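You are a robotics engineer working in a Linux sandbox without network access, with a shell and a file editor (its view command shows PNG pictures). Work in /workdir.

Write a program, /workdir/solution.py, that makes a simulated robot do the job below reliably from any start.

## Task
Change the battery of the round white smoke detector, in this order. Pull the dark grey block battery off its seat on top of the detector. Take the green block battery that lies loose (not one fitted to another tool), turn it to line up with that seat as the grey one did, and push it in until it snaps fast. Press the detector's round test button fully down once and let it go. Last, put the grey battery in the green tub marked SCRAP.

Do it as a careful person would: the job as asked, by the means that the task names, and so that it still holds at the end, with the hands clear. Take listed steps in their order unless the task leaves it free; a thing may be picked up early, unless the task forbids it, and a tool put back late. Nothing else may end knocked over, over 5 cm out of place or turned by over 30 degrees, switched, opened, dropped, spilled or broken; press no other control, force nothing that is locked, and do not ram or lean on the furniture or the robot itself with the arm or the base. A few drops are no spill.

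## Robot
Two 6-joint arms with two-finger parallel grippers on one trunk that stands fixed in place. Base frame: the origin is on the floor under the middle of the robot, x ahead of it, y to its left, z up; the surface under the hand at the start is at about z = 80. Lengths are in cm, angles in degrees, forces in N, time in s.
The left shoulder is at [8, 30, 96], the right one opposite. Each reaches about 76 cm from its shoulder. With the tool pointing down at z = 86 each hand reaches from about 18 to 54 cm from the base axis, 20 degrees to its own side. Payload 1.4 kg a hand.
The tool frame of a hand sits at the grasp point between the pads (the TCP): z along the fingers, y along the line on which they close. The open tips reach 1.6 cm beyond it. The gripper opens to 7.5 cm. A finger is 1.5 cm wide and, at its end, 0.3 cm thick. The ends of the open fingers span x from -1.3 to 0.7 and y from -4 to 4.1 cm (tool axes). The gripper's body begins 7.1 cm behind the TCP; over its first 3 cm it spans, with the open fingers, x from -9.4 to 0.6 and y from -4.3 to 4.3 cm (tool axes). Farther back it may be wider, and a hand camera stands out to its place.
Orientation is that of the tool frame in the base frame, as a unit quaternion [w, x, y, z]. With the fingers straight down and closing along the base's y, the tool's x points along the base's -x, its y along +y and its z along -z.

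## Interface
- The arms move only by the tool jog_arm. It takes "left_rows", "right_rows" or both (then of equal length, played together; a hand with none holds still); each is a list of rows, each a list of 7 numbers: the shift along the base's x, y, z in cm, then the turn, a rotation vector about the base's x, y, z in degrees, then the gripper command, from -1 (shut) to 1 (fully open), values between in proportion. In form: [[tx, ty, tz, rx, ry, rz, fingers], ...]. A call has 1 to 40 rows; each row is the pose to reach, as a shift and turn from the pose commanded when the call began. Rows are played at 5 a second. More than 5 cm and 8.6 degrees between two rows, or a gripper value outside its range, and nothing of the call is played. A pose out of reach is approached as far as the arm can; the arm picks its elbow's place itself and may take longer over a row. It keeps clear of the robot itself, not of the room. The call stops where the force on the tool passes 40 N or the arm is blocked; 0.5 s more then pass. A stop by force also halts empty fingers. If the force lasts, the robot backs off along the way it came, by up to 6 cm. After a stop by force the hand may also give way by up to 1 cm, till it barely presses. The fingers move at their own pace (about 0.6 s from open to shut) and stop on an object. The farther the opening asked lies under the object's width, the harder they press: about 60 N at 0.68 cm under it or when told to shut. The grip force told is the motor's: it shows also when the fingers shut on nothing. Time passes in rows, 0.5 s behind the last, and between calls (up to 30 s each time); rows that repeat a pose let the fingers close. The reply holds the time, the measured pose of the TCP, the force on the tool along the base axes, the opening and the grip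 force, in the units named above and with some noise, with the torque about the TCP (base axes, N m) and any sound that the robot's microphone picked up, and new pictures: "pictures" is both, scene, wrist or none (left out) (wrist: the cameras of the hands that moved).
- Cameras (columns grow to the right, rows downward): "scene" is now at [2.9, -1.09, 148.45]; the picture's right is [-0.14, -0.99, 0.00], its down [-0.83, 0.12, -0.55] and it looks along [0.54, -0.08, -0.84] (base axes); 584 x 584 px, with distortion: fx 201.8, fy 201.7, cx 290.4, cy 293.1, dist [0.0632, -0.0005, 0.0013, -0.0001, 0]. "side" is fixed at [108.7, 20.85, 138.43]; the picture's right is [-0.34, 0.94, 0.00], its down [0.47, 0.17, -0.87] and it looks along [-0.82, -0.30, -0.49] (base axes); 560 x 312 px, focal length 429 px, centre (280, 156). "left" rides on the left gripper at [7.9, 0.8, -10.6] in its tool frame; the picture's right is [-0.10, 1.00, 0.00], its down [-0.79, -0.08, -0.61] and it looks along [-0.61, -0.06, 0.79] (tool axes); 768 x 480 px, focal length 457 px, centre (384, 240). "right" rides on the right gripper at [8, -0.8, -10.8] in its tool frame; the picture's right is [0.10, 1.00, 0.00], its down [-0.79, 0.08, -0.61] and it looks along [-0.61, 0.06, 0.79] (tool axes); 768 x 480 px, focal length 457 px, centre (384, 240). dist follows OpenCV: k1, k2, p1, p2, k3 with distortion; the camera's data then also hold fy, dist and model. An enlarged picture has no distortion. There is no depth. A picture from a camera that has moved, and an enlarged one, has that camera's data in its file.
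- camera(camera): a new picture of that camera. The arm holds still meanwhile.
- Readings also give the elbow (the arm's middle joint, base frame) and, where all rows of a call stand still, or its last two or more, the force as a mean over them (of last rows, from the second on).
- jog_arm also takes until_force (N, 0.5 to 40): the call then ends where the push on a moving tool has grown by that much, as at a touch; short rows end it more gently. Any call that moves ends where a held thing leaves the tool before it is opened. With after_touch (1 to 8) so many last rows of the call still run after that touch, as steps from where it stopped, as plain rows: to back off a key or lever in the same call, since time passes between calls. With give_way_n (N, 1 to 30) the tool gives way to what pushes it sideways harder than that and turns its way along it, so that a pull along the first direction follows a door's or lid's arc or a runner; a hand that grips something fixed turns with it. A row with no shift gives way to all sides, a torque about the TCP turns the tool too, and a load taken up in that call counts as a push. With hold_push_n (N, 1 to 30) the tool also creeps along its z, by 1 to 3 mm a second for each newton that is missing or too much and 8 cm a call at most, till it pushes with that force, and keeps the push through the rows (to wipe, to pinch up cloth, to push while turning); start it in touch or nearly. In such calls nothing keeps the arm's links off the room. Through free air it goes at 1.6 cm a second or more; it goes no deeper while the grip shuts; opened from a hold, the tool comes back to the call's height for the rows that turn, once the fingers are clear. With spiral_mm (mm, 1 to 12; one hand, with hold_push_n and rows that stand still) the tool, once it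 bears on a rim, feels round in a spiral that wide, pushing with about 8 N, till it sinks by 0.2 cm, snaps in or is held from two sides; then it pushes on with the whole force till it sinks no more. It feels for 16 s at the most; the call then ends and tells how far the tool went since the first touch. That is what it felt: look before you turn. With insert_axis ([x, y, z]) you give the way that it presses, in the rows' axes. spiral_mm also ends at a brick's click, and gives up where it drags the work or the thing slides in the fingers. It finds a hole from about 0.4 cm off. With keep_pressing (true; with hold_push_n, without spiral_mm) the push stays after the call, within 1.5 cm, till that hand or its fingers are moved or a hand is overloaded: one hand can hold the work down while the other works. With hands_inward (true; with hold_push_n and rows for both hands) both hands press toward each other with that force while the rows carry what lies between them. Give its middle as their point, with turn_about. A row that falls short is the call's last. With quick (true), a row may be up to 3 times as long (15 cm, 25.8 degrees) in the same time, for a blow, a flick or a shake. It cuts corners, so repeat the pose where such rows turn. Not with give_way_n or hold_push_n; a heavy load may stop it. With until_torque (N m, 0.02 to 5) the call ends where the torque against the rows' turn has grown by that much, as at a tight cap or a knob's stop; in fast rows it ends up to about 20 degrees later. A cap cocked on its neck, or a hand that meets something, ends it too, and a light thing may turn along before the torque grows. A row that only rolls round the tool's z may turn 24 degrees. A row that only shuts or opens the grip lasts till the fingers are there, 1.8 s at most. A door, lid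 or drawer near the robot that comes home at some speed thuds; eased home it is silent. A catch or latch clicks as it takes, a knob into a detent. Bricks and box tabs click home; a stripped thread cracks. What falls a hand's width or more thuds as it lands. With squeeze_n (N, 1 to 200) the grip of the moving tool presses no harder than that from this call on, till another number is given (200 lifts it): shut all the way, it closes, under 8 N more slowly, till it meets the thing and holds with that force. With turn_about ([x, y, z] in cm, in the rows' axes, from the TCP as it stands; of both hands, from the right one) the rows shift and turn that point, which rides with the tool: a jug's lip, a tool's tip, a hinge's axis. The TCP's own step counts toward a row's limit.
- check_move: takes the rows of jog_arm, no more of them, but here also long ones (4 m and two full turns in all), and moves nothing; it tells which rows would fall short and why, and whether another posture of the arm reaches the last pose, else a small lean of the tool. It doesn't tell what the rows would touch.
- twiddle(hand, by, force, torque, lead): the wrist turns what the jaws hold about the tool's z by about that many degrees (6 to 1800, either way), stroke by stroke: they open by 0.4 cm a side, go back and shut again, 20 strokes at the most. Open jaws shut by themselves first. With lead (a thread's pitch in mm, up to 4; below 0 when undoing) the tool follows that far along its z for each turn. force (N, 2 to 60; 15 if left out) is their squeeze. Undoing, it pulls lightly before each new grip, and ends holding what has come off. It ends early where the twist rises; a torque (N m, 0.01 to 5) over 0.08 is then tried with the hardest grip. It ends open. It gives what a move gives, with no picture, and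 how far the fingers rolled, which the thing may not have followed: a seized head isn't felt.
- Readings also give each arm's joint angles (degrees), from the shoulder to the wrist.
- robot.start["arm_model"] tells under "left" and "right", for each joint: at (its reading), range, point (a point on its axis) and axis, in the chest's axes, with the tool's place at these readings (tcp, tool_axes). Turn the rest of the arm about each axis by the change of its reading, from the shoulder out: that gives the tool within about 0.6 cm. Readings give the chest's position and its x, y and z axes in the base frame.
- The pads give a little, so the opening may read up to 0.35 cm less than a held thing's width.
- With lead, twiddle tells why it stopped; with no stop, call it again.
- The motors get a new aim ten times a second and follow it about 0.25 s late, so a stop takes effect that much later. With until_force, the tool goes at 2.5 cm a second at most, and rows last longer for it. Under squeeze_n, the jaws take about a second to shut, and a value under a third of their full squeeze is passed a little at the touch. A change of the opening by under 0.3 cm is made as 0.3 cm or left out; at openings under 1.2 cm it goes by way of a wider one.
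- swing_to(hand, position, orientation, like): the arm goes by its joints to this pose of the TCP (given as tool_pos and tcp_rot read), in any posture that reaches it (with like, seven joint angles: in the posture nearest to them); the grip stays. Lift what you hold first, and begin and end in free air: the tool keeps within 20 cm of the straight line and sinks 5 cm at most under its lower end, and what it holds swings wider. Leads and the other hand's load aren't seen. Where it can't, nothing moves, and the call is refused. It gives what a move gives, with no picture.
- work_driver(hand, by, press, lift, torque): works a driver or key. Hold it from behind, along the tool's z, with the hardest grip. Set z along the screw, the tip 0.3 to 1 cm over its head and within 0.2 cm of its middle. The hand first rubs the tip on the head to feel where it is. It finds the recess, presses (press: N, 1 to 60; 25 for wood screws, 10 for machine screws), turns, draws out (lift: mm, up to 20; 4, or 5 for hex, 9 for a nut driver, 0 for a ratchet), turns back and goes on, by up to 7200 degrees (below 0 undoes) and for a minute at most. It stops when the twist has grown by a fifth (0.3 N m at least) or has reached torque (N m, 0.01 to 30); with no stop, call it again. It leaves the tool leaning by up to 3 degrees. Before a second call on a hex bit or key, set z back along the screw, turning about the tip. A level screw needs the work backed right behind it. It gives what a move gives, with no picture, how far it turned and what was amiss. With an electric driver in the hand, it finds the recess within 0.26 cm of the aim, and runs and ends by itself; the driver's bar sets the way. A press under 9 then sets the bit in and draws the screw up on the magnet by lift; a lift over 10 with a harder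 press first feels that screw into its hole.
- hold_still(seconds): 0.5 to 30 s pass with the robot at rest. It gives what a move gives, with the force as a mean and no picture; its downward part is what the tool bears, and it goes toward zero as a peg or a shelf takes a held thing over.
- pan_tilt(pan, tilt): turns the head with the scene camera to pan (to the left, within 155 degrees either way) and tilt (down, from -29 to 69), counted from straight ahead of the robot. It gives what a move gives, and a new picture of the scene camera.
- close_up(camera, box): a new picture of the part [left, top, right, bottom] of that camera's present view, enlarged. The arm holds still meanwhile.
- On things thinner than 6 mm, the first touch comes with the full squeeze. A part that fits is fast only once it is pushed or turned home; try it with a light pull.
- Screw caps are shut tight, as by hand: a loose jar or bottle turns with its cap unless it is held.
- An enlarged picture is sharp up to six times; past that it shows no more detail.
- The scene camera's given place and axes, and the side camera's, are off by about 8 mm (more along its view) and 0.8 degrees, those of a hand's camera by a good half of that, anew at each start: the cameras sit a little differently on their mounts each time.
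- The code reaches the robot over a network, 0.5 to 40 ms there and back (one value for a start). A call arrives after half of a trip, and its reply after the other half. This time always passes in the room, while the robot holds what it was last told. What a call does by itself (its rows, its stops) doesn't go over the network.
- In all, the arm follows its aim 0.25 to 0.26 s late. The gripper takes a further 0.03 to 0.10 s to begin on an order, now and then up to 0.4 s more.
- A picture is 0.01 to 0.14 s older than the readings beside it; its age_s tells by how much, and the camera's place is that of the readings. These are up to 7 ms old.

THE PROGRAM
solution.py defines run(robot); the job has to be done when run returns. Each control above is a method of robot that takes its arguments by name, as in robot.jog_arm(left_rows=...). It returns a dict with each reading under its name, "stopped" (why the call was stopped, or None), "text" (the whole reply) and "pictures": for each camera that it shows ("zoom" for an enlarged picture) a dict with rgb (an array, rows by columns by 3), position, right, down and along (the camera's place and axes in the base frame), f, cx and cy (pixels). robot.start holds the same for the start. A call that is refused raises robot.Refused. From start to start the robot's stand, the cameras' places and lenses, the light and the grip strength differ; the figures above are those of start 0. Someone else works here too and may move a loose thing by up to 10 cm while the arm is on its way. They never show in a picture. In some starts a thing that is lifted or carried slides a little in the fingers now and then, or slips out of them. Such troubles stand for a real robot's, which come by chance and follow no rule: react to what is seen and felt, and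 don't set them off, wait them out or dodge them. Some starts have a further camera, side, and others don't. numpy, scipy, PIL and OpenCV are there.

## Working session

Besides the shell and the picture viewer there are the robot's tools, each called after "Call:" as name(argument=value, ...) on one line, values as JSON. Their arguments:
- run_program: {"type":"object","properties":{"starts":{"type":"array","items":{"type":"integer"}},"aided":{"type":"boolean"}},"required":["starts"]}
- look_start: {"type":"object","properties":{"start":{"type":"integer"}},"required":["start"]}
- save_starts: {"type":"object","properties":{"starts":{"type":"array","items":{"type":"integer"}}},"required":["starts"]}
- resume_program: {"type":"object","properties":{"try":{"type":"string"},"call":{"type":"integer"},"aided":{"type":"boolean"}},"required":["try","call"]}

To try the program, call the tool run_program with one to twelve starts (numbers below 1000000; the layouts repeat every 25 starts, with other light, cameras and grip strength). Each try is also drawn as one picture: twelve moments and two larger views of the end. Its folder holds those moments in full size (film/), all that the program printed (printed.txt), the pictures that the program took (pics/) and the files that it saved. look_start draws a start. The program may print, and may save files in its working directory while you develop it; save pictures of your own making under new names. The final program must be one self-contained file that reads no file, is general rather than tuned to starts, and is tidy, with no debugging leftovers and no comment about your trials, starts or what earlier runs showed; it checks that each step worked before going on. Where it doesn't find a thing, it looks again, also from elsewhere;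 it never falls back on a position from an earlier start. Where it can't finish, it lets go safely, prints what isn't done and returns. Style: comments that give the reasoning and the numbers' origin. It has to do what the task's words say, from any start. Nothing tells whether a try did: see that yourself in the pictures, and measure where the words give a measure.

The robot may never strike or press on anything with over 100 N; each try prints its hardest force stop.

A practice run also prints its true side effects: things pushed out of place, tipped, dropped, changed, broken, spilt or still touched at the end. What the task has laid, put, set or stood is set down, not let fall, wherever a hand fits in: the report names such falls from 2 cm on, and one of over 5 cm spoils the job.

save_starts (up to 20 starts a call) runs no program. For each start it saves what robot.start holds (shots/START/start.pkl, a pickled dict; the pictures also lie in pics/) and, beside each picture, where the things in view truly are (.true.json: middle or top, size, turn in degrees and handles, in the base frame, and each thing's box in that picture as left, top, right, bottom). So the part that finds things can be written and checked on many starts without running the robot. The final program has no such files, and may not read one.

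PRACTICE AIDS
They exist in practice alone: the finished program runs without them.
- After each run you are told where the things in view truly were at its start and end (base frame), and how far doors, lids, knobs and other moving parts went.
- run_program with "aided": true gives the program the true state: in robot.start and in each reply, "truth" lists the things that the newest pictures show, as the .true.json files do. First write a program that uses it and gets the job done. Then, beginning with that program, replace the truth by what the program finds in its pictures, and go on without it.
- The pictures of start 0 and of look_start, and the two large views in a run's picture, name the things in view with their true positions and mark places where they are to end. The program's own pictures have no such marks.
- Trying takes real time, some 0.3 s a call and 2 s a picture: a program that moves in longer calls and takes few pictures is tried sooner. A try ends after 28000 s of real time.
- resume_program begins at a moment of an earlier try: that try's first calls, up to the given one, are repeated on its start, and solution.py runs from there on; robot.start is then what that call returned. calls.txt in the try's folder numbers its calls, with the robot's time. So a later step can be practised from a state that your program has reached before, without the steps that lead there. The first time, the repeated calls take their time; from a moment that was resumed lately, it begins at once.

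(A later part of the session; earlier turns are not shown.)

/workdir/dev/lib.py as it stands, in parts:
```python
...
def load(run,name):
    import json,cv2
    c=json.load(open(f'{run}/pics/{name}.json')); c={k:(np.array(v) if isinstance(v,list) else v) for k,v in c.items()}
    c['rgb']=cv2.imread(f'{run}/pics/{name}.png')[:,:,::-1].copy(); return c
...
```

View /workdir/view/a.png

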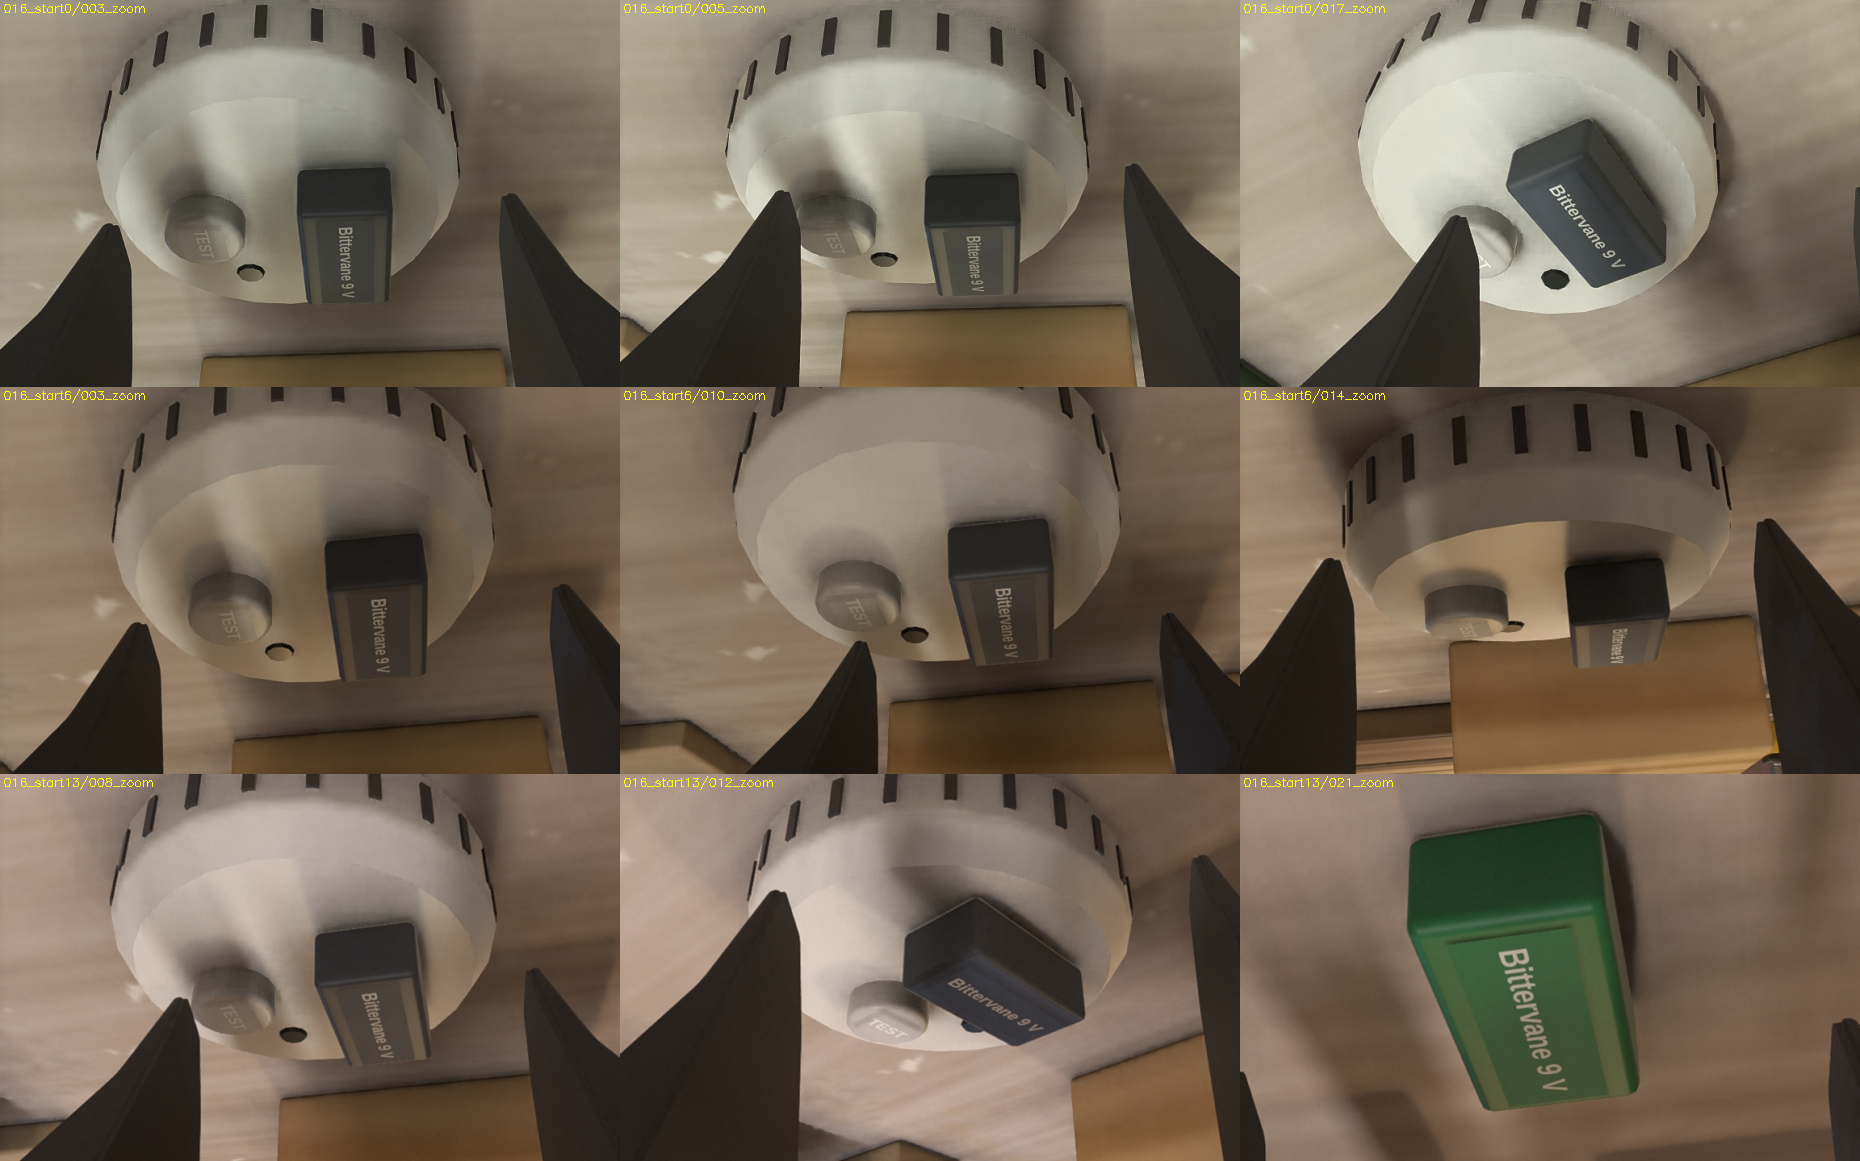

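```bash
cd /workdir
cat > dev/vis.py <<'EOF'
import cv2, numpy as np
from scipy.spatial.transform import Rotation as Rot
UP=np.array([0,0,1.])
def unit(v): return v/np.linalg.norm(v,axis=-1,keepdims=True)
def turn(deg): return Rot.from_rotvec(np.radians(deg)).as_matrix()
def rotvec(R): return np.degrees(Rot.from_matrix(R).as_rotvec())

class View:
    def __init__(s,pic):
        s.rgb=pic['rgb'].astype(np.float32); s.f=pic['f']; s.c=np.array([pic['cx'],pic['cy']])-0.5
        s.p=np.array(pic['position'],float)
        s.R=Rot.from_matrix(np.c_[pic['right'],pic['down'],pic['along']]).as_matrix()
        s.h,s.w=s.rgb.shape[:2]
        r,g,b=cv2.split(cv2.GaussianBlur(s.rgb,(0,0),0.7))
        s.ch={'light':np.log(0.3*r+0.55*g+0.15*b+40),'green':-(g-0.65*r-0.35*b)/(r+g+b+60)*3}
        s.free=np.ones((s.h,s.w),np.uint8)
    def project(s,P):
        q=(P-s.p)@s.R
        return s.c+s.f*q[...,:2]/q[...,2:]
    def rays(s,uv):
        uv=np.asarray(uv,float)
        return np.concatenate([(uv-s.c)/s.f,np.ones(uv.shape[:-1]+(1,))],-1)@s.R.T
    def on_level(s,uv,z):
        d=s.rays(uv); return s.p+d*(z-s.p[2])/d[...,2:]

def box_edges(eye,half,r=0.,step=0.15,margin=0.1):
    """rows: point, tangent, outward"""
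    out=[]; core=np.array(half)-r
    for a in range(3):
        b,c=(a+1)%3,(a+2)%3
        n=max(1,int(round(2*(core[a]-margin)/step)))
        for sb in (-1,1):
            for sc in (-1,1):
                mid=np.zeros(3); mid[b]=sb*core[b]; mid[c]=sc*core[c]
                if (sb*eye[b]>half[b])==(sc*eye[c]>half[c]): continue
                t=np.eye(3)[a]; m=unit(np.cross(t,mid-eye)); m*=np.sign(m@mid)
                X=mid+r*m+np.outer((np.arange(n)+0.5)/n*2-1,t)*max(core[a]-margin,0)
                out.append(np.stack([X,np.tile(t,(n,1)),np.tile(m,(n,1))],1))
    return np.concatenate(out)
def ring(centre,r,n):
    a=(np.arange(n)+0.5)*2*np.pi/n; o=np.c_[np.cos(a),np.sin(a),0*a]
    return np.stack([centre+r*o,np.cross(UP,o),o],1)
S=dict(bx=2.3,by=1.3,bz=0.85,br=0.15, sr=5.55,sw=0.15,sz0=0.5,sz1=1.7,st=0.05,sa=0., rr=4.6,rz=3.0,hr=5.48,hz=2.2,fr=5.48,
       lx=2.2,ly=-1.2,lr=0.38,lz=3.15, ur=1.1,uz=3.9,uy=-2.2,ue=0.15, seatx=0.,seaty=2.,seatz=3.93)
def battery(eye,S=S):
    e=box_edges(eye,(S['bx'],S['by'],S['bz']),S['br'])
    return [('bat',e,1)]
def detector(eye,S=S):
    parts=[]; sl=[]
    for k in range(24):
        R=turn([0,0,15*k+S['sa']]); c=R@[S['sr']-S['st']/2,0,(S['sz0']+S['sz1'])/2]
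        if unit(eye-c)@R[:,0]<0.15: continue
        e=box_edges((eye-c)@R,(S['st']/2,S['sw'],(S['sz1']-S['sz0'])/2),0,0.25,0.1)
        e=e[np.abs(e[:,1,0])<0.5]@R.T; e[:,0]+=c; sl.append(e)
    parts.append(('slots',np.concatenate(sl),1))
    def facing(e,nz=0.): return np.sum(unit(eye-e[:,0])*unit(e[:,2]+nz*UP),1)
    parts.append(('rim',ring(UP*S['rz'],S['rr'],96),0))
    e=ring(UP*S['hz'],S['hr'],96); parts.append(('shoulder',e[(facing(e)<0)&(facing(e,(S['hr']-S['rr'])/(S['rz']-S['hz']))>0.1)],0))
    e=ring(UP*0,S['fr'],72); parts.append(('foot',e[facing(e)>0.15],0))
    e=ring(np.array([S['lx'],S['ly'],3]),S['lr'],20); near=facing(e)>0; e[~near,0,2]=S['lz']; parts.append(('lamp',e,1))
    e=ring(np.array([0,S['uy'],3]),S['ur'],32); far=facing(e)<0
    m=unit(np.cross(e[:,1],e[:,0]+UP*0.8-eye)); m*=np.sign(np.sum(m*(e[:,2]+UP),1))[:,None]
    e[far,0]+=((S['uz']-3-S['ue'])*UP+S['ue']*(m-e[:,2]))[far]
    parts.append(('button',e,0))
    return parts

def template(view,model,pose):
    p,R=pose; parts=model((view.p-p)@R)
    e=np.concatenate([x[1] for x in parts])@R.T; X=e[:,0]+p
    pol=np.concatenate([np.full(len(x[1]),x[2]) for x in parts]); part=np.concatenate([np.full(len(x[1]),i) for i,x in enumerate(parts)])
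    uv=view.project(X); t=unit(view.project(X+0.01*e[:,1])-uv); n=np.c_[-t[:,1],t[:,0]]
    n*=np.where(np.sum(n*(view.project(X+0.01*e[:,2])-uv),1)<0,-1,1)[:,None]
    return X,uv,n,pol,part
def measure(view,ch,uv,n,pol,reach):
    d=np.arange(-reach-2,reach+3); t=np.c_[-n[:,1],n[:,0]]
    prof=0
    for k in (-2,0,2):
        g=(uv[:,None]+d[None,:,None]*n[:,None]+k*t[:,None]).astype(np.float32)
        prof=prof+cv2.remap(view.ch[ch],g[...,0],g[...,1],cv2.INTER_LINEAR,borderMode=cv2.BORDER_REPLICATE)/3
    gr=(prof[:,2:]-prof[:,:-2])/2; gr=np.where(pol[:,None]==0,np.abs(gr),gr)
    a,b,c=gr[:,:-2],gr[:,1:-1],gr[:,2:]; d=d[2:-2]
    sc=np.where((b>=a)&(b>c)&(b>0),b,0)*np.exp(-0.5*(d/(0.7*reach))**2)
    k=sc.argmax(1); i=np.arange(len(k)); a,b,c=a[i,k],b[i,k],c[i,k]
    return d[k]+0.5*(a-c)/np.minimum(a-2*b+c,-1e-9), np.where(sc[i,k]>0,b,0)
def inside(view,uv,m=3):
    ok=(uv[:,0]>m)&(uv[:,0]<view.w-1-m)&(uv[:,1]>m)&(uv[:,1]<view.h-1-m)
    ij=np.where(ok[:,None],np.round(uv),0).astype(int)
    return ok&(view.free[ij[:,1],ij[:,0]]>0)
def refine(view,model,ch,pose,sig=(2,2,2,5,5,10),reaches=(12,8,6,4,3,3,3),weak=0.012):
    p,R=pose; p0,R0=pose; W=np.diag(1/np.array(sig,float)**2)
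    for reach in reaches:
        X,uv,n,pol,part=template(view,model,(p,R)); ok=inside(view,uv)
        X,uv,n,pol,part=X[ok],uv[ok],n[ok],pol[ok],part[ok]
        d,g=measure(view,ch,uv,n,pol,reach)
        moves=np.concatenate([np.tile(np.eye(3)[:,None],(1,len(X),1)),np.cross(np.eye(3)[:,None],X-p)*np.pi/180])
        J=np.sum((view.project(X+1e-3*moves)-uv)*n,2).T/1e-3
        e=np.r_[p0-p,rotvec(R0@R.T)]; x=np.zeros(6)
        for s in np.linspace(reach/2,max(reach/5,0.8),4):
            w=g**2/(g**2+weak**2)/(1+((d-J@x)/s)**2)**2/(4*s*s)
            H=J.T@(w[:,None]*J)+W; x=np.linalg.solve(H,J.T@(w*d)+W@e)
        p=p+x[:3]; R=turn(x[3:])@R
    res=d-J@x; hit=(np.abs(res)<1.5)&(g>weak)
    return (p,R),dict(hit=hit,part=part,res=res,g=g,uv=uv,n=n,d=d,cov=np.linalg.inv(H),w=w,J=J)
def search(view,model,ch,poses,radius,soft=0.02):
    k=2
    im=cv2.GaussianBlur(view.ch[ch],(0,0),1.2); gx=cv2.Sobel(im,cv2.CV_32F,1,0)/8; gy=cv2.Sobel(im,cv2.CV_32F,0,1)/8
    norm=(np.hypot(gx,gy)+soft); r=radius//k; maps={}; best=(-1,None,None)
    for pose in poses:
        X,uv,n,pol,part=template(view,model,pose); tot=np.zeros((2*r+1,2*r+1),np.float32)
        for (u,v),b,pl in zip(np.round(uv/k).astype(int),np.round(np.arctan2(n[:,1],n[:,0])/np.pi*8).astype(int)%16,pol):
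            if (b,pl) not in maps:
                m=(gx*np.cos(b*np.pi/8)+gy*np.sin(b*np.pi/8))/norm; m=np.abs(m) if pl==0 else np.maximum(m,0)
                m=cv2.dilate((m**3*view.free).astype(np.float32),np.ones((5,5),np.uint8))[::k,::k]; maps[b,pl]=np.pad(m-m.mean(),2*r)
            m=maps[b,pl]
            if -r<=u<m.shape[1]-3*r and -r<=v<m.shape[0]-3*r: tot+=m[v+r:v+3*r+1,u+r:u+3*r+1]
        j,i=np.unravel_index(tot.argmax(),tot.shape); sc=tot.max()/len(uv)
        if sc>best[0]: best=(sc,pose,k*np.array([i-r,j-r]))
    sc,(p,R),sh=best
    a=unit(p-view.p); b=unit(view.rays(view.project(p)+sh)); Q=turn(np.degrees(np.cross(a,b)))
    return (view.p+Q@(p-view.p),Q@R),sc
def draw(view,info,im=None,scale=1):
    if im is None: im=cv2.resize(view.rgb[:,:,::-1].astype(np.uint8),None,fx=scale,fy=scale,interpolation=cv2.INTER_CUBIC)
    for u,h in zip(info['uv'],info['hit']): cv2.circle(im,tuple(np.round((u+0.5)*scale-0.5).astype(int)),1,(0,255,0) if h else (0,0,255),-1)
    return im
EOF
cat > dev/cal1.py <<'EOF'
from vis import *; from lib import load; import glob,os,pickle
np.set_printoptions(precision=2,suppress=True,linewidth=200)
DET={0:(50,10),6:(45,5),13:(50,0)}; ims=[]; fits=[]
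def both(eye):
    c=np.array([S['seatx'],S['seaty'],S['seatz']]); e=battery(eye-c)[0][1]; e[:,0]+=c
    return detector(eye)+[('bat',e,1)]
if __name__=='__main__':
  for s in DET:
    run=f'../runs/016_start{s}'
    for f in sorted(glob.glob(run+'/pics/*_zoom.png'))[:7]:
        v=View(load(run,os.path.basename(f)[:-4])); p=np.array([*DET[s],80.])
        pose,sc=search(v,both,'light',[(v.p+(p-v.p)*k,turn([0,0,y])) for y in (-5,0,5) for k in (0.96,1,1.04)],140)
        pose,info=refine(v,both,'light',pose,reaches=(16,12,12,8,8,6,4,3))
        print(s,f[-12:],round(sc,2),pose[0]-p,rotvec(pose[1]),[round(info['hit'][info['part']==i].mean(),2) if (info['part']==i).any() else -1 for i in range(7)])
        ims.append(draw(v,info)); fits.append((run,os.path.basename(f)[:-4],pose))
  cv2.imwrite('../view/a.png',np.vstack([np.hstack([ims[0],ims[6]]),np.hstack([ims[12],ims[18]])]))
  pickle.dump(fits,open('fits.pkl','wb'))
EOF
cd dev; time python3 cal1.py | sed 's/np.float64//g' | head -8
```

```text
0 003_zoom.png 0.21 [ 1.46 -1.14 -0.34] [-0.03 -3.09 -3.91] [(0.75), (0.29), (0.46), (0.35), (0.25), (0.59), (0.84)]
0 005_zoom.png 0.21 [ 1.5  -0.86 -0.23] [ 0.61 -3.   -3.34] [(0.82), (0.36), (0.44), (0.4), (0.15), (0.75), (0.87)]
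0 008_zoom.png 0.18 [ 1.47 -0.77 -0.33] [ 0.84 -3.   -3.21] [(0.81), (0.26), (0.25), (0.36), (0.15), (0.44), (0.87)]
0 010_zoom.png 0.16 [ 1.44 -0.73 -0.36] [ 0.02 -2.98 -3.79] [(0.59), (0.28), (0.46), (0.25), (0.05), (0.69), (0.64)]
0 012_zoom.png 0.27 [ 0.96 -1.33 -0.35] [-0.14 -2.95 -3.23] [(0.98), (0.3), (0.17), (0.13), (0.05), (0.41), (0.64)]
0 015_zoom.png 0.26 [ 1.46 -1.25  0.19] [ 1.04 -2.52 -2.8 ] [(0.9), (0.41), (0.56), (0.19), (0.05), (0.75), (0.93)]
0 017_zoom.png 0.27 [ 0.87 -1.1  -0.61] [-0.46 -1.57 -3.25] [(0.84), (0.21), (0.09), (0.69), (0.05), (0.28), (0.64)]
6 003_zoom.png 0.3 [ 0.37 -0.3   0.12] [-1.69 -1.75 -0.96] [(0.78), (0.31), (0.32), (0.4), (0.1), (0.62), (0.77)]
real	0m5.233s
user	0m5.010s
sys	0m0.315s
```

View /workdir/view/a.png

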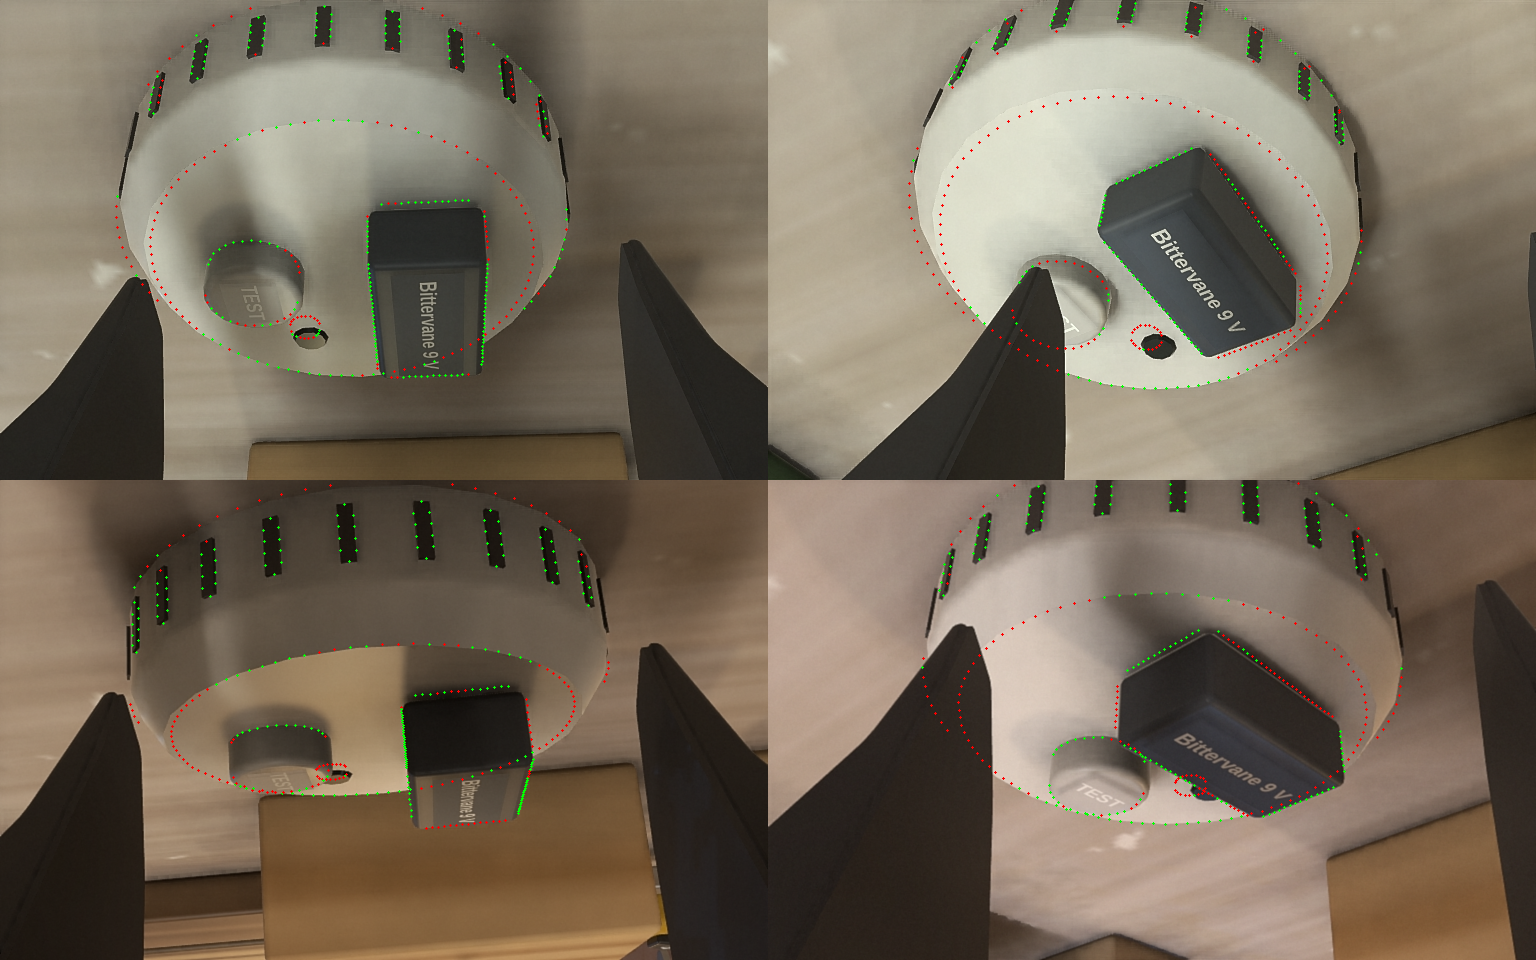

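```bash
cd /workdir/dev; cat > cal2.py <<'EOF'
from cal1 import *
import sys
fits=pickle.load(open('fits.pkl','rb'))
S.update(lx=2.55,ly=-1.05,lr=0.36,rr=4.7,hr=5.45,hz=2.1)
keys=['br','sr','sw','sz0','sz1','st','sa','rr','hr','hz','fr','lx','ly','lr','lz','ur','uz','ue','seatz']+sys.argv[1:]
views=[View(load(r,n)) for r,n,_ in fits]; poses=[f[2] for f in fits]
for v in views:
    dark=(cv2.GaussianBlur(v.rgb.mean(2),(0,0),2)<62).astype(np.uint8); n,lab=cv2.connectedComponents(cv2.morphologyEx(dark,cv2.MORPH_OPEN,np.ones((9,9),np.uint8)))
    m=np.isin(lab,[l for l in set(lab[-1]) if l]); v.fing=cv2.dilate(m.astype(np.uint8),np.ones((13,13),np.uint8))
for it in range(14):
    H=np.eye(len(keys))*30; b=np.zeros(len(keys)); hits=[]
    for i,v in enumerate(views):
        v.free=1-v.fing
        reach=8 if it<5 else 4 if it<9 else 3
        poses[i],info=refine(v,both,'light',poses[i],reaches=(reach,reach))
        X,uv,n,pol,part=template(v,both,poses[i]); ok=inside(v,uv)
        hull=cv2.convexHull(uv[part==6].astype(np.float32))
        ok&=np.array([p==6 or cv2.pointPolygonTest(hull,(float(u[0]),float(u[1])),True)<-5 for u,p in zip(uv,part)])
        d,g=measure(v,'light',uv,n,pol,reach)
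        Js=[]
        for k in keys:
            S[k]+=1e-5; uv2=template(v,both,poses[i])[1]; S[k]-=1e-5
            Js.append(np.sum((uv2-uv)*n,1)/1e-5 if len(uv2)==len(uv) else np.zeros(len(uv)))
        p=poses[i][0]; moves=np.concatenate([np.tile(np.eye(3)[:,None],(1,len(X),1)),np.cross(np.eye(3)[:,None],X-p)*np.pi/180])
        J=np.sum((v.project(X+1e-3*moves)-uv)*n,2).T/1e-3; Js=np.array(Js).T
        w=ok*g**2/(g**2+0.012**2)/(1+(d/(reach/2.5))**2)**2
        A=J.T@(w[:,None]*J); Bm=J.T@(w[:,None]*Js); Ai=np.linalg.inv(A)
        H+=Js.T@(w[:,None]*Js)-Bm.T@Ai@Bm; b+=Js.T@(w*d)-Bm.T@Ai@(J.T@(w*d))
        hits.append([np.mean((np.abs(d)<1.2)[ok&(part==j)]) if (ok&(part==j)).any() else np.nan for j in range(7)])
    x=np.linalg.solve(H,b)
    for k,dx in zip(keys,x): S[k]+=dx
print({k:round(float(v),3) for k,v in S.items()}); print(np.nanmean(hits,0))
ims=[]
for i,v in enumerate(views):
    pose,info=refine(v,both,'light',poses[i],reaches=(3,3)); ims.append(draw(v,info))
    s=int(fits[i][0].split('start')[1]); print(s,pose[0]-[*DET[s],80],rotvec(pose[1]))
cv2.imwrite('../view/a.png',np.vstack([np.hstack([ims[0],ims[6]]),np.hstack([ims[12],ims[18]])]))
EOF
python3 cal2.py; python3 cal2.py bx by bz uy seatx | head -2
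```

```text
{'bx': 2.3, 'by': 1.3, 'bz': 0.85, 'br': 0.253, 'sr': 5.585, 'sw': 0.149, 'sz0': 0.392, 'sz1': 1.577, 'st': 0.081, 'sa': 0.021, 'rr': 4.786, 'rz': 3.0, 'hr': 5.478, 'hz': 1.933, 'fr': 5.488, 'lx': 2.787, 'ly': -1.193, 'lr': 0.426, 'lz': 3.089, 'ur': 1.189, 'uz': 3.9, 'uy': -2.2, 'ue': 0.201, 'seatx': 0.0, 'seaty': 2.0, 'seatz': 3.95}
[0.99 0.93 0.91 0.84 0.95 0.88 0.9 ]
0 [ 1.46 -1.05 -0.35] [ 1.06 -1.52 -3.13]
0 [ 1.51 -0.8  -0.23] [ 1.39 -1.61 -2.78]
0 [ 1.47 -0.72 -0.32] [ 1.39 -1.5  -2.77]
0 [ 1.44 -0.63 -0.35] [ 1.39 -1.46 -2.84]
0 [ 1.02 -1.34 -0.41] [ 1.06 -2.18 -2.95]
0 [ 1.48 -1.22  0.2 ] [ 1.44 -1.52 -2.5 ]
0 [ 0.93 -1.12 -0.8 ] [ 0.98 -1.75 -3.29]
6 [ 0.35 -0.23  0.11] [-0.9   0.02 -0.31]
6 [ 0.45 -0.06  0.16] [-0.88 -0.03 -0.16]
6 [ 0.46 -0.05  0.15] [-0.86 -0.06 -0.25]
6 [ 0.46 -0.01  0.14] [-0.89  0.02 -0.28]
6 [ 0.6  -0.31  0.3 ] [-1.05 -0.38 -0.27]
6 [ 0.29 -0.32  0.21] [-0.92  0.08 -0.34]
6 [ 0.57 -0.25  0.14] [-0.97 -0.19 -0.13]
13 [ 0.36 -0.1   0.22] [ 0.09 -1.12  4.01]
13 [0.51 0.01 0.31] [-0.26 -1.16  4.38]
13 [ 0.46 -0.17  0.17] [-0.4  -0.92  4.35]
13 [ 0.45 -0.35  0.13] [-0.37 -0.9   4.3 ]
13 [0.38 0.15 0.11] [ 0.21 -0.32  4.38]
13 [ 0.28 -0.14  0.43] [-1.28 -1.31  4.02]
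13 [0.36 0.19 0.  ] [ 1.02 -0.56  4.22]
{'bx': 2.297, 'by': 1.287, 'bz': 0.835, 'br': 0.21, 'sr': 5.58, 'sw': 0.149, 'sz0': 0.394, 'sz1': 1.578, 'st': 0.081, 'sa': 0.009, 'rr': 4.782, 'rz': 3.0, 'hr': 5.473, 'hz': 1.937, 'fr': 5.481, 'lx': 2.783, 'ly': -1.193, 'lr': 0.426, 'lz': 3.089, 'ur': 1.191, 'uz': 3.911, 'uy': -2.205, 'ue': 0.235, 'seatx': -0.004, 'seaty': 2.0, 'seatz': 3.959}
[0.99 0.93 0.89 0.83 0.96 0.88 0.89]
```

```bash
cd /workdir; ls; ls dev runs; cat dev/lib.py dev/kin.py dev/mot.py
```

```text
dev
pics
runs
shots
solution.py
start0
view
dev:
__pycache__
ana1.py
ana2.py
ana3.py
cal1.py
cal2.py
exp_tol.py
fits.pkl
hold_search.py
kin.py
lib.py
mont.py
mot.py
plot.py
vis.py

runs:
003_start0
004_start0
005_start0
006_start0
007_start0
008_start0
008_start14
009_start0
010_start0
011_start0
012_start0
013_start0
014_start0
015_start0
016_start0
016_start13
016_start6
import numpy as np, pickle
from scipy.spatial.transform import Rotation as Rot
np.set_printoptions(precision=2,suppress=True,linewidth=200)
DOWN=np.diag([-1.,1,-1])
def ori(yaw,pitch,roll=0):
    return Rot.from_euler('z',yaw,degrees=True).as_matrix()@Rot.from_euler('y',-pitch,degrees=True).as_matrix()@Rot.from_euler('x',roll,degrees=True).as_matrix()@DOWN
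def q2R(q): return Rot.from_quat([q[1],q[2],q[3],q[0]]).as_matrix()
def rv(R): return np.degrees(Rot.from_matrix(R).as_rotvec())
class B:
    def __init__(s,robot,grip=None):
        s.r=robot; s.last=robot.start; s.grip=grip or {'left':1,'right':1}; s.n=0
    def pose(s,h): return np.array(s.last[h+'_tool_pos']),q2R(s.last[h+'_tcp_rot'])
    def show(s,h,tag=''):
        r=s.last; p,R=s.pose(h)
        extra=[l for l in r['text'].split('\n') if not l.startswith(('clock','left_','right_','chest','head','left joints allow','right joints allow'))]
        print(tag,'t',r['clock'],h,p,rv(R@DOWN.T),'F',r[h+'_contact_force'],'M',r[h+'_moment'],'w',r[h+'_width'],r[h+'_finger_force'],r['stopped'],extra)
    def jog(s,h,rows,tag='',**kw):
        s.last=s.r.jog_arm(**{h+'_rows':[[float(v) for v in r] for r in rows]},**kw); s.grip[h]=rows[-1][6]; s.show(h,tag); return s.last
    def rel(s,h,d,w=(0,0,0),grip=None,step=2.5,astep=6,hold=0,**kw):
        d=np.array(d,float); w=np.array(w,float)
        n=int(max(1,np.ceil(np.linalg.norm(d)/step),np.ceil(np.linalg.norm(w)/astep)))
        g=s.grip[h] if grip is None else grip
        rows=[[*(d*k/n),*(w*k/n),g] for k in range(1,n+1)]
        return s.jog(h,rows+[rows[-1]]*hold,**kw)
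    def goto(s,h,p,R=None,**kw):
        p0,R0=s.pose(h)
        return s.rel(h,np.array(p)-p0,rv(R@R0.T) if R is not None else (0,0,0),**kw)
def load(run,name):
    import json,cv2
    c=json.load(open(f'{run}/pics/{name}.json')); c={k:(np.array(v) if isinstance(v,list) else v) for k,v in c.items()}
    c['rgb']=cv2.imread(f'{run}/pics/{name}.png')[:,:,::-1].copy(); return c
def proj(c,P):
    d=np.atleast_2d(P)-c['position']; z=d@c['along']
    return np.c_[c['cx']+c['f']*(d@c['right'])/z,c['cy']+c['f']*(d@c['down'])/z]
def back(c,uv,z):
    uv=np.atleast_2d(uv)
    d=c['along']+np.outer((uv[:,0]-c['cx'])/c['f'],c['right'])+np.outer((uv[:,1]-c['cy'])/c['f'],c['down'])
    return c['position']+d*((z-c['position'][2])/d[:,2])[:,None]
def tilt(th,phi,yaw):
    ax=np.array([np.sin(np.radians(phi)),-np.cos(np.radians(phi)),0])
    return Rot.from_rotvec(ax*np.radians(th)).as_matrix()@ori(yaw,0)
import numpy as np, pickle
from scipy.spatial.transform import Rotation as Rot
from scipy.optimize import least_squares
def fk(m,q,chest=np.array([0,0,96.])):
    R=np.eye(3); t=np.zeros(3)
    for a,p,qq,q0 in zip(m['axis'],m['point'],q,m['at']):
        a=np.array(a); p=np.array(p)
        if not a.any(): continue
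        Ri=Rot.from_rotvec(a/np.linalg.norm(a)*np.radians(qq-q0)).as_matrix()
        t=t+R@(p-Ri@p); R=R@Ri
    return R@np.array(m['tcp'])+t+chest, R@np.array(m['tool_axes']).T
def ik(m,p,R,q0=None):
    idx=[0,1,3,4,5,6]
    lo=np.array(m['range'])[idx,0]; hi=np.array(m['range'])[idx,1]
    def f(x):
        q=np.zeros(7); q[idx]=x
        pp,RR=fk(m,q)
        return np.r_[pp-p, 20*Rot.from_matrix(RR@R.T).as_rotvec()]
    r=least_squares(f,np.array(q0 if q0 is not None else m['at'])[idx],bounds=(lo,hi))
    q=np.zeros(7); q[idx]=r.x
    return q,np.linalg.norm(r.fun)
DOWN=np.diag([-1.,1,-1])
def ori(yaw,pitch,roll=0):
    return Rot.from_euler('z',yaw,degrees=True).as_matrix()@Rot.from_euler('y',-pitch,degrees=True).as_matrix()@Rot.from_euler('x',roll,degrees=True).as_matrix()@DOWN
if __name__=='__main__':
    d=pickle.load(open('../shots/0/start.pkl','rb'))
    M=d['arm_model']
    print(fk(M['left'],[24.2, 59.7, 0.0, 31.6, 87.5, 89.9, 23.8]))
    np.set_printoptions(precision=0,suppress=True)
    for hand,pts in (('left',[(50,2),(50,12),(45,7),(50,-2.2),(50,23)]),('right',[(50,2),(50,12),(50,7),(52,-18)])):
        for x,y in pts:
            for z in (84,90):
              for pitch in (0,10,20,30,40):
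                q,e=ik(M[hand],np.array([x,y,z]),ori(0,pitch))
                if e<0.05: print(hand,x,y,z,pitch,q,round(e,2))
def jac(m,q):
    p,R=fk(m,q); J=[]
    for j in (0,1,3,4,5,6):
        dq=np.zeros(7); dq[j]=1e-3
        p2,R2=fk(m,np.array(q)+dq)
        J.append(np.r_[(p2-p)/100,Rot.from_matrix(R2@R.T).as_rotvec()]/np.radians(1e-3))
    return np.array(J).T
from lib import *
from kin import fk,ik,jac
IDX=[0,1,3,4,5,6]; K=np.array([80,80,80,10,10,10.])
class Cell:
    def __init__(s,robot):
        s.robot=robot; s.last=robot.start; s.heard=[]
        s.M=robot.start.get('arm_model') or pickle.load(open('/workdir/shots/0/start.pkl','rb'))['arm_model']
        s.L=Arm(s,'left'); s.R=Arm(s,'right')
    def truth(s,name,cam=None):
        t=s.robot.camera(camera=cam)['truth'] if cam else s.last['truth']
        for x in t:
            if x['name']==name: return x
class Arm:
    def __init__(s,c,h):
        s.c=c; s.h=h; s.m=c.M[h]; s.cmd=s.pose(); s.grip=1 if c.last[h+'_finger_force']<5 else -1
    def pose(s): return np.array(s.c.last[s.h+'_tool_pos']),q2R(s.c.last[s.h+'_tcp_rot'])
    def F(s): return np.array(s.c.last[s.h+'_contact_force'])
    def show(s,tag=''):
        r=s.c.last; h=s.h; p,R=s.pose()
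        extra=[l for l in r['text'].split('\n') if not l.startswith(('clock','left_','right_','chest','head','left joints allow','right joints allow'))]
        print(tag,'t',r['clock'],h[0],p,rv(R@DOWN.T).round(1),'F',r[h+'_contact_force'],'w',r[h+'_width'],r['stopped'] or '',extra or '')
    def send(s,pt,Rt,grip=None,step=2.5,hold=1,**kw):
        p,R=s.cmd; d=np.array(pt)-p; w=rv(Rt@R.T)
        if grip is not None: s.grip=grip
        n=int(max(1,np.ceil(np.linalg.norm(d)/step),np.ceil(np.linalg.norm(w)/6)))
        rows=[[*(d*k/n),*(w*k/n),s.grip] for k in range(1,n+1)]
        r=s.c.robot.jog_arm(**{s.h+'_rows':[[float(v) for v in x] for x in rows+[rows[-1]]*hold]},**kw)
        s.c.last=r; s.cmd=(np.array(pt,float),Rt)
        if r['stopped']: s.cmd=s.pose(); print('STOP',r['stopped'])
        return r
    def settle(s,pt,Rt,tol=0.1,n=5,**kw):
        for i in range(n):
            p,R=s.pose(); e=pt-p; E=Rt@R.T
            if np.abs(e).max()<tol and np.linalg.norm(rv(E))<1: break
            s.send(s.cmd[0]+e,E@s.cmd[1],**kw)
    def shift(s,d,**kw): return s.send(s.cmd[0]+d,s.cmd[1],**kw)
    def push(s,F,at,point=None,**kw):
        q=ik(s.m,*at)[0]; J=jac(s.m,q); lever=1.6*at[1][:,2] if point is None else point
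        q[IDX]+=np.degrees(J.T@np.r_[F,np.cross(lever/100,F)]/K)
        return s.send(*fk(s.m,q),**kw)
```

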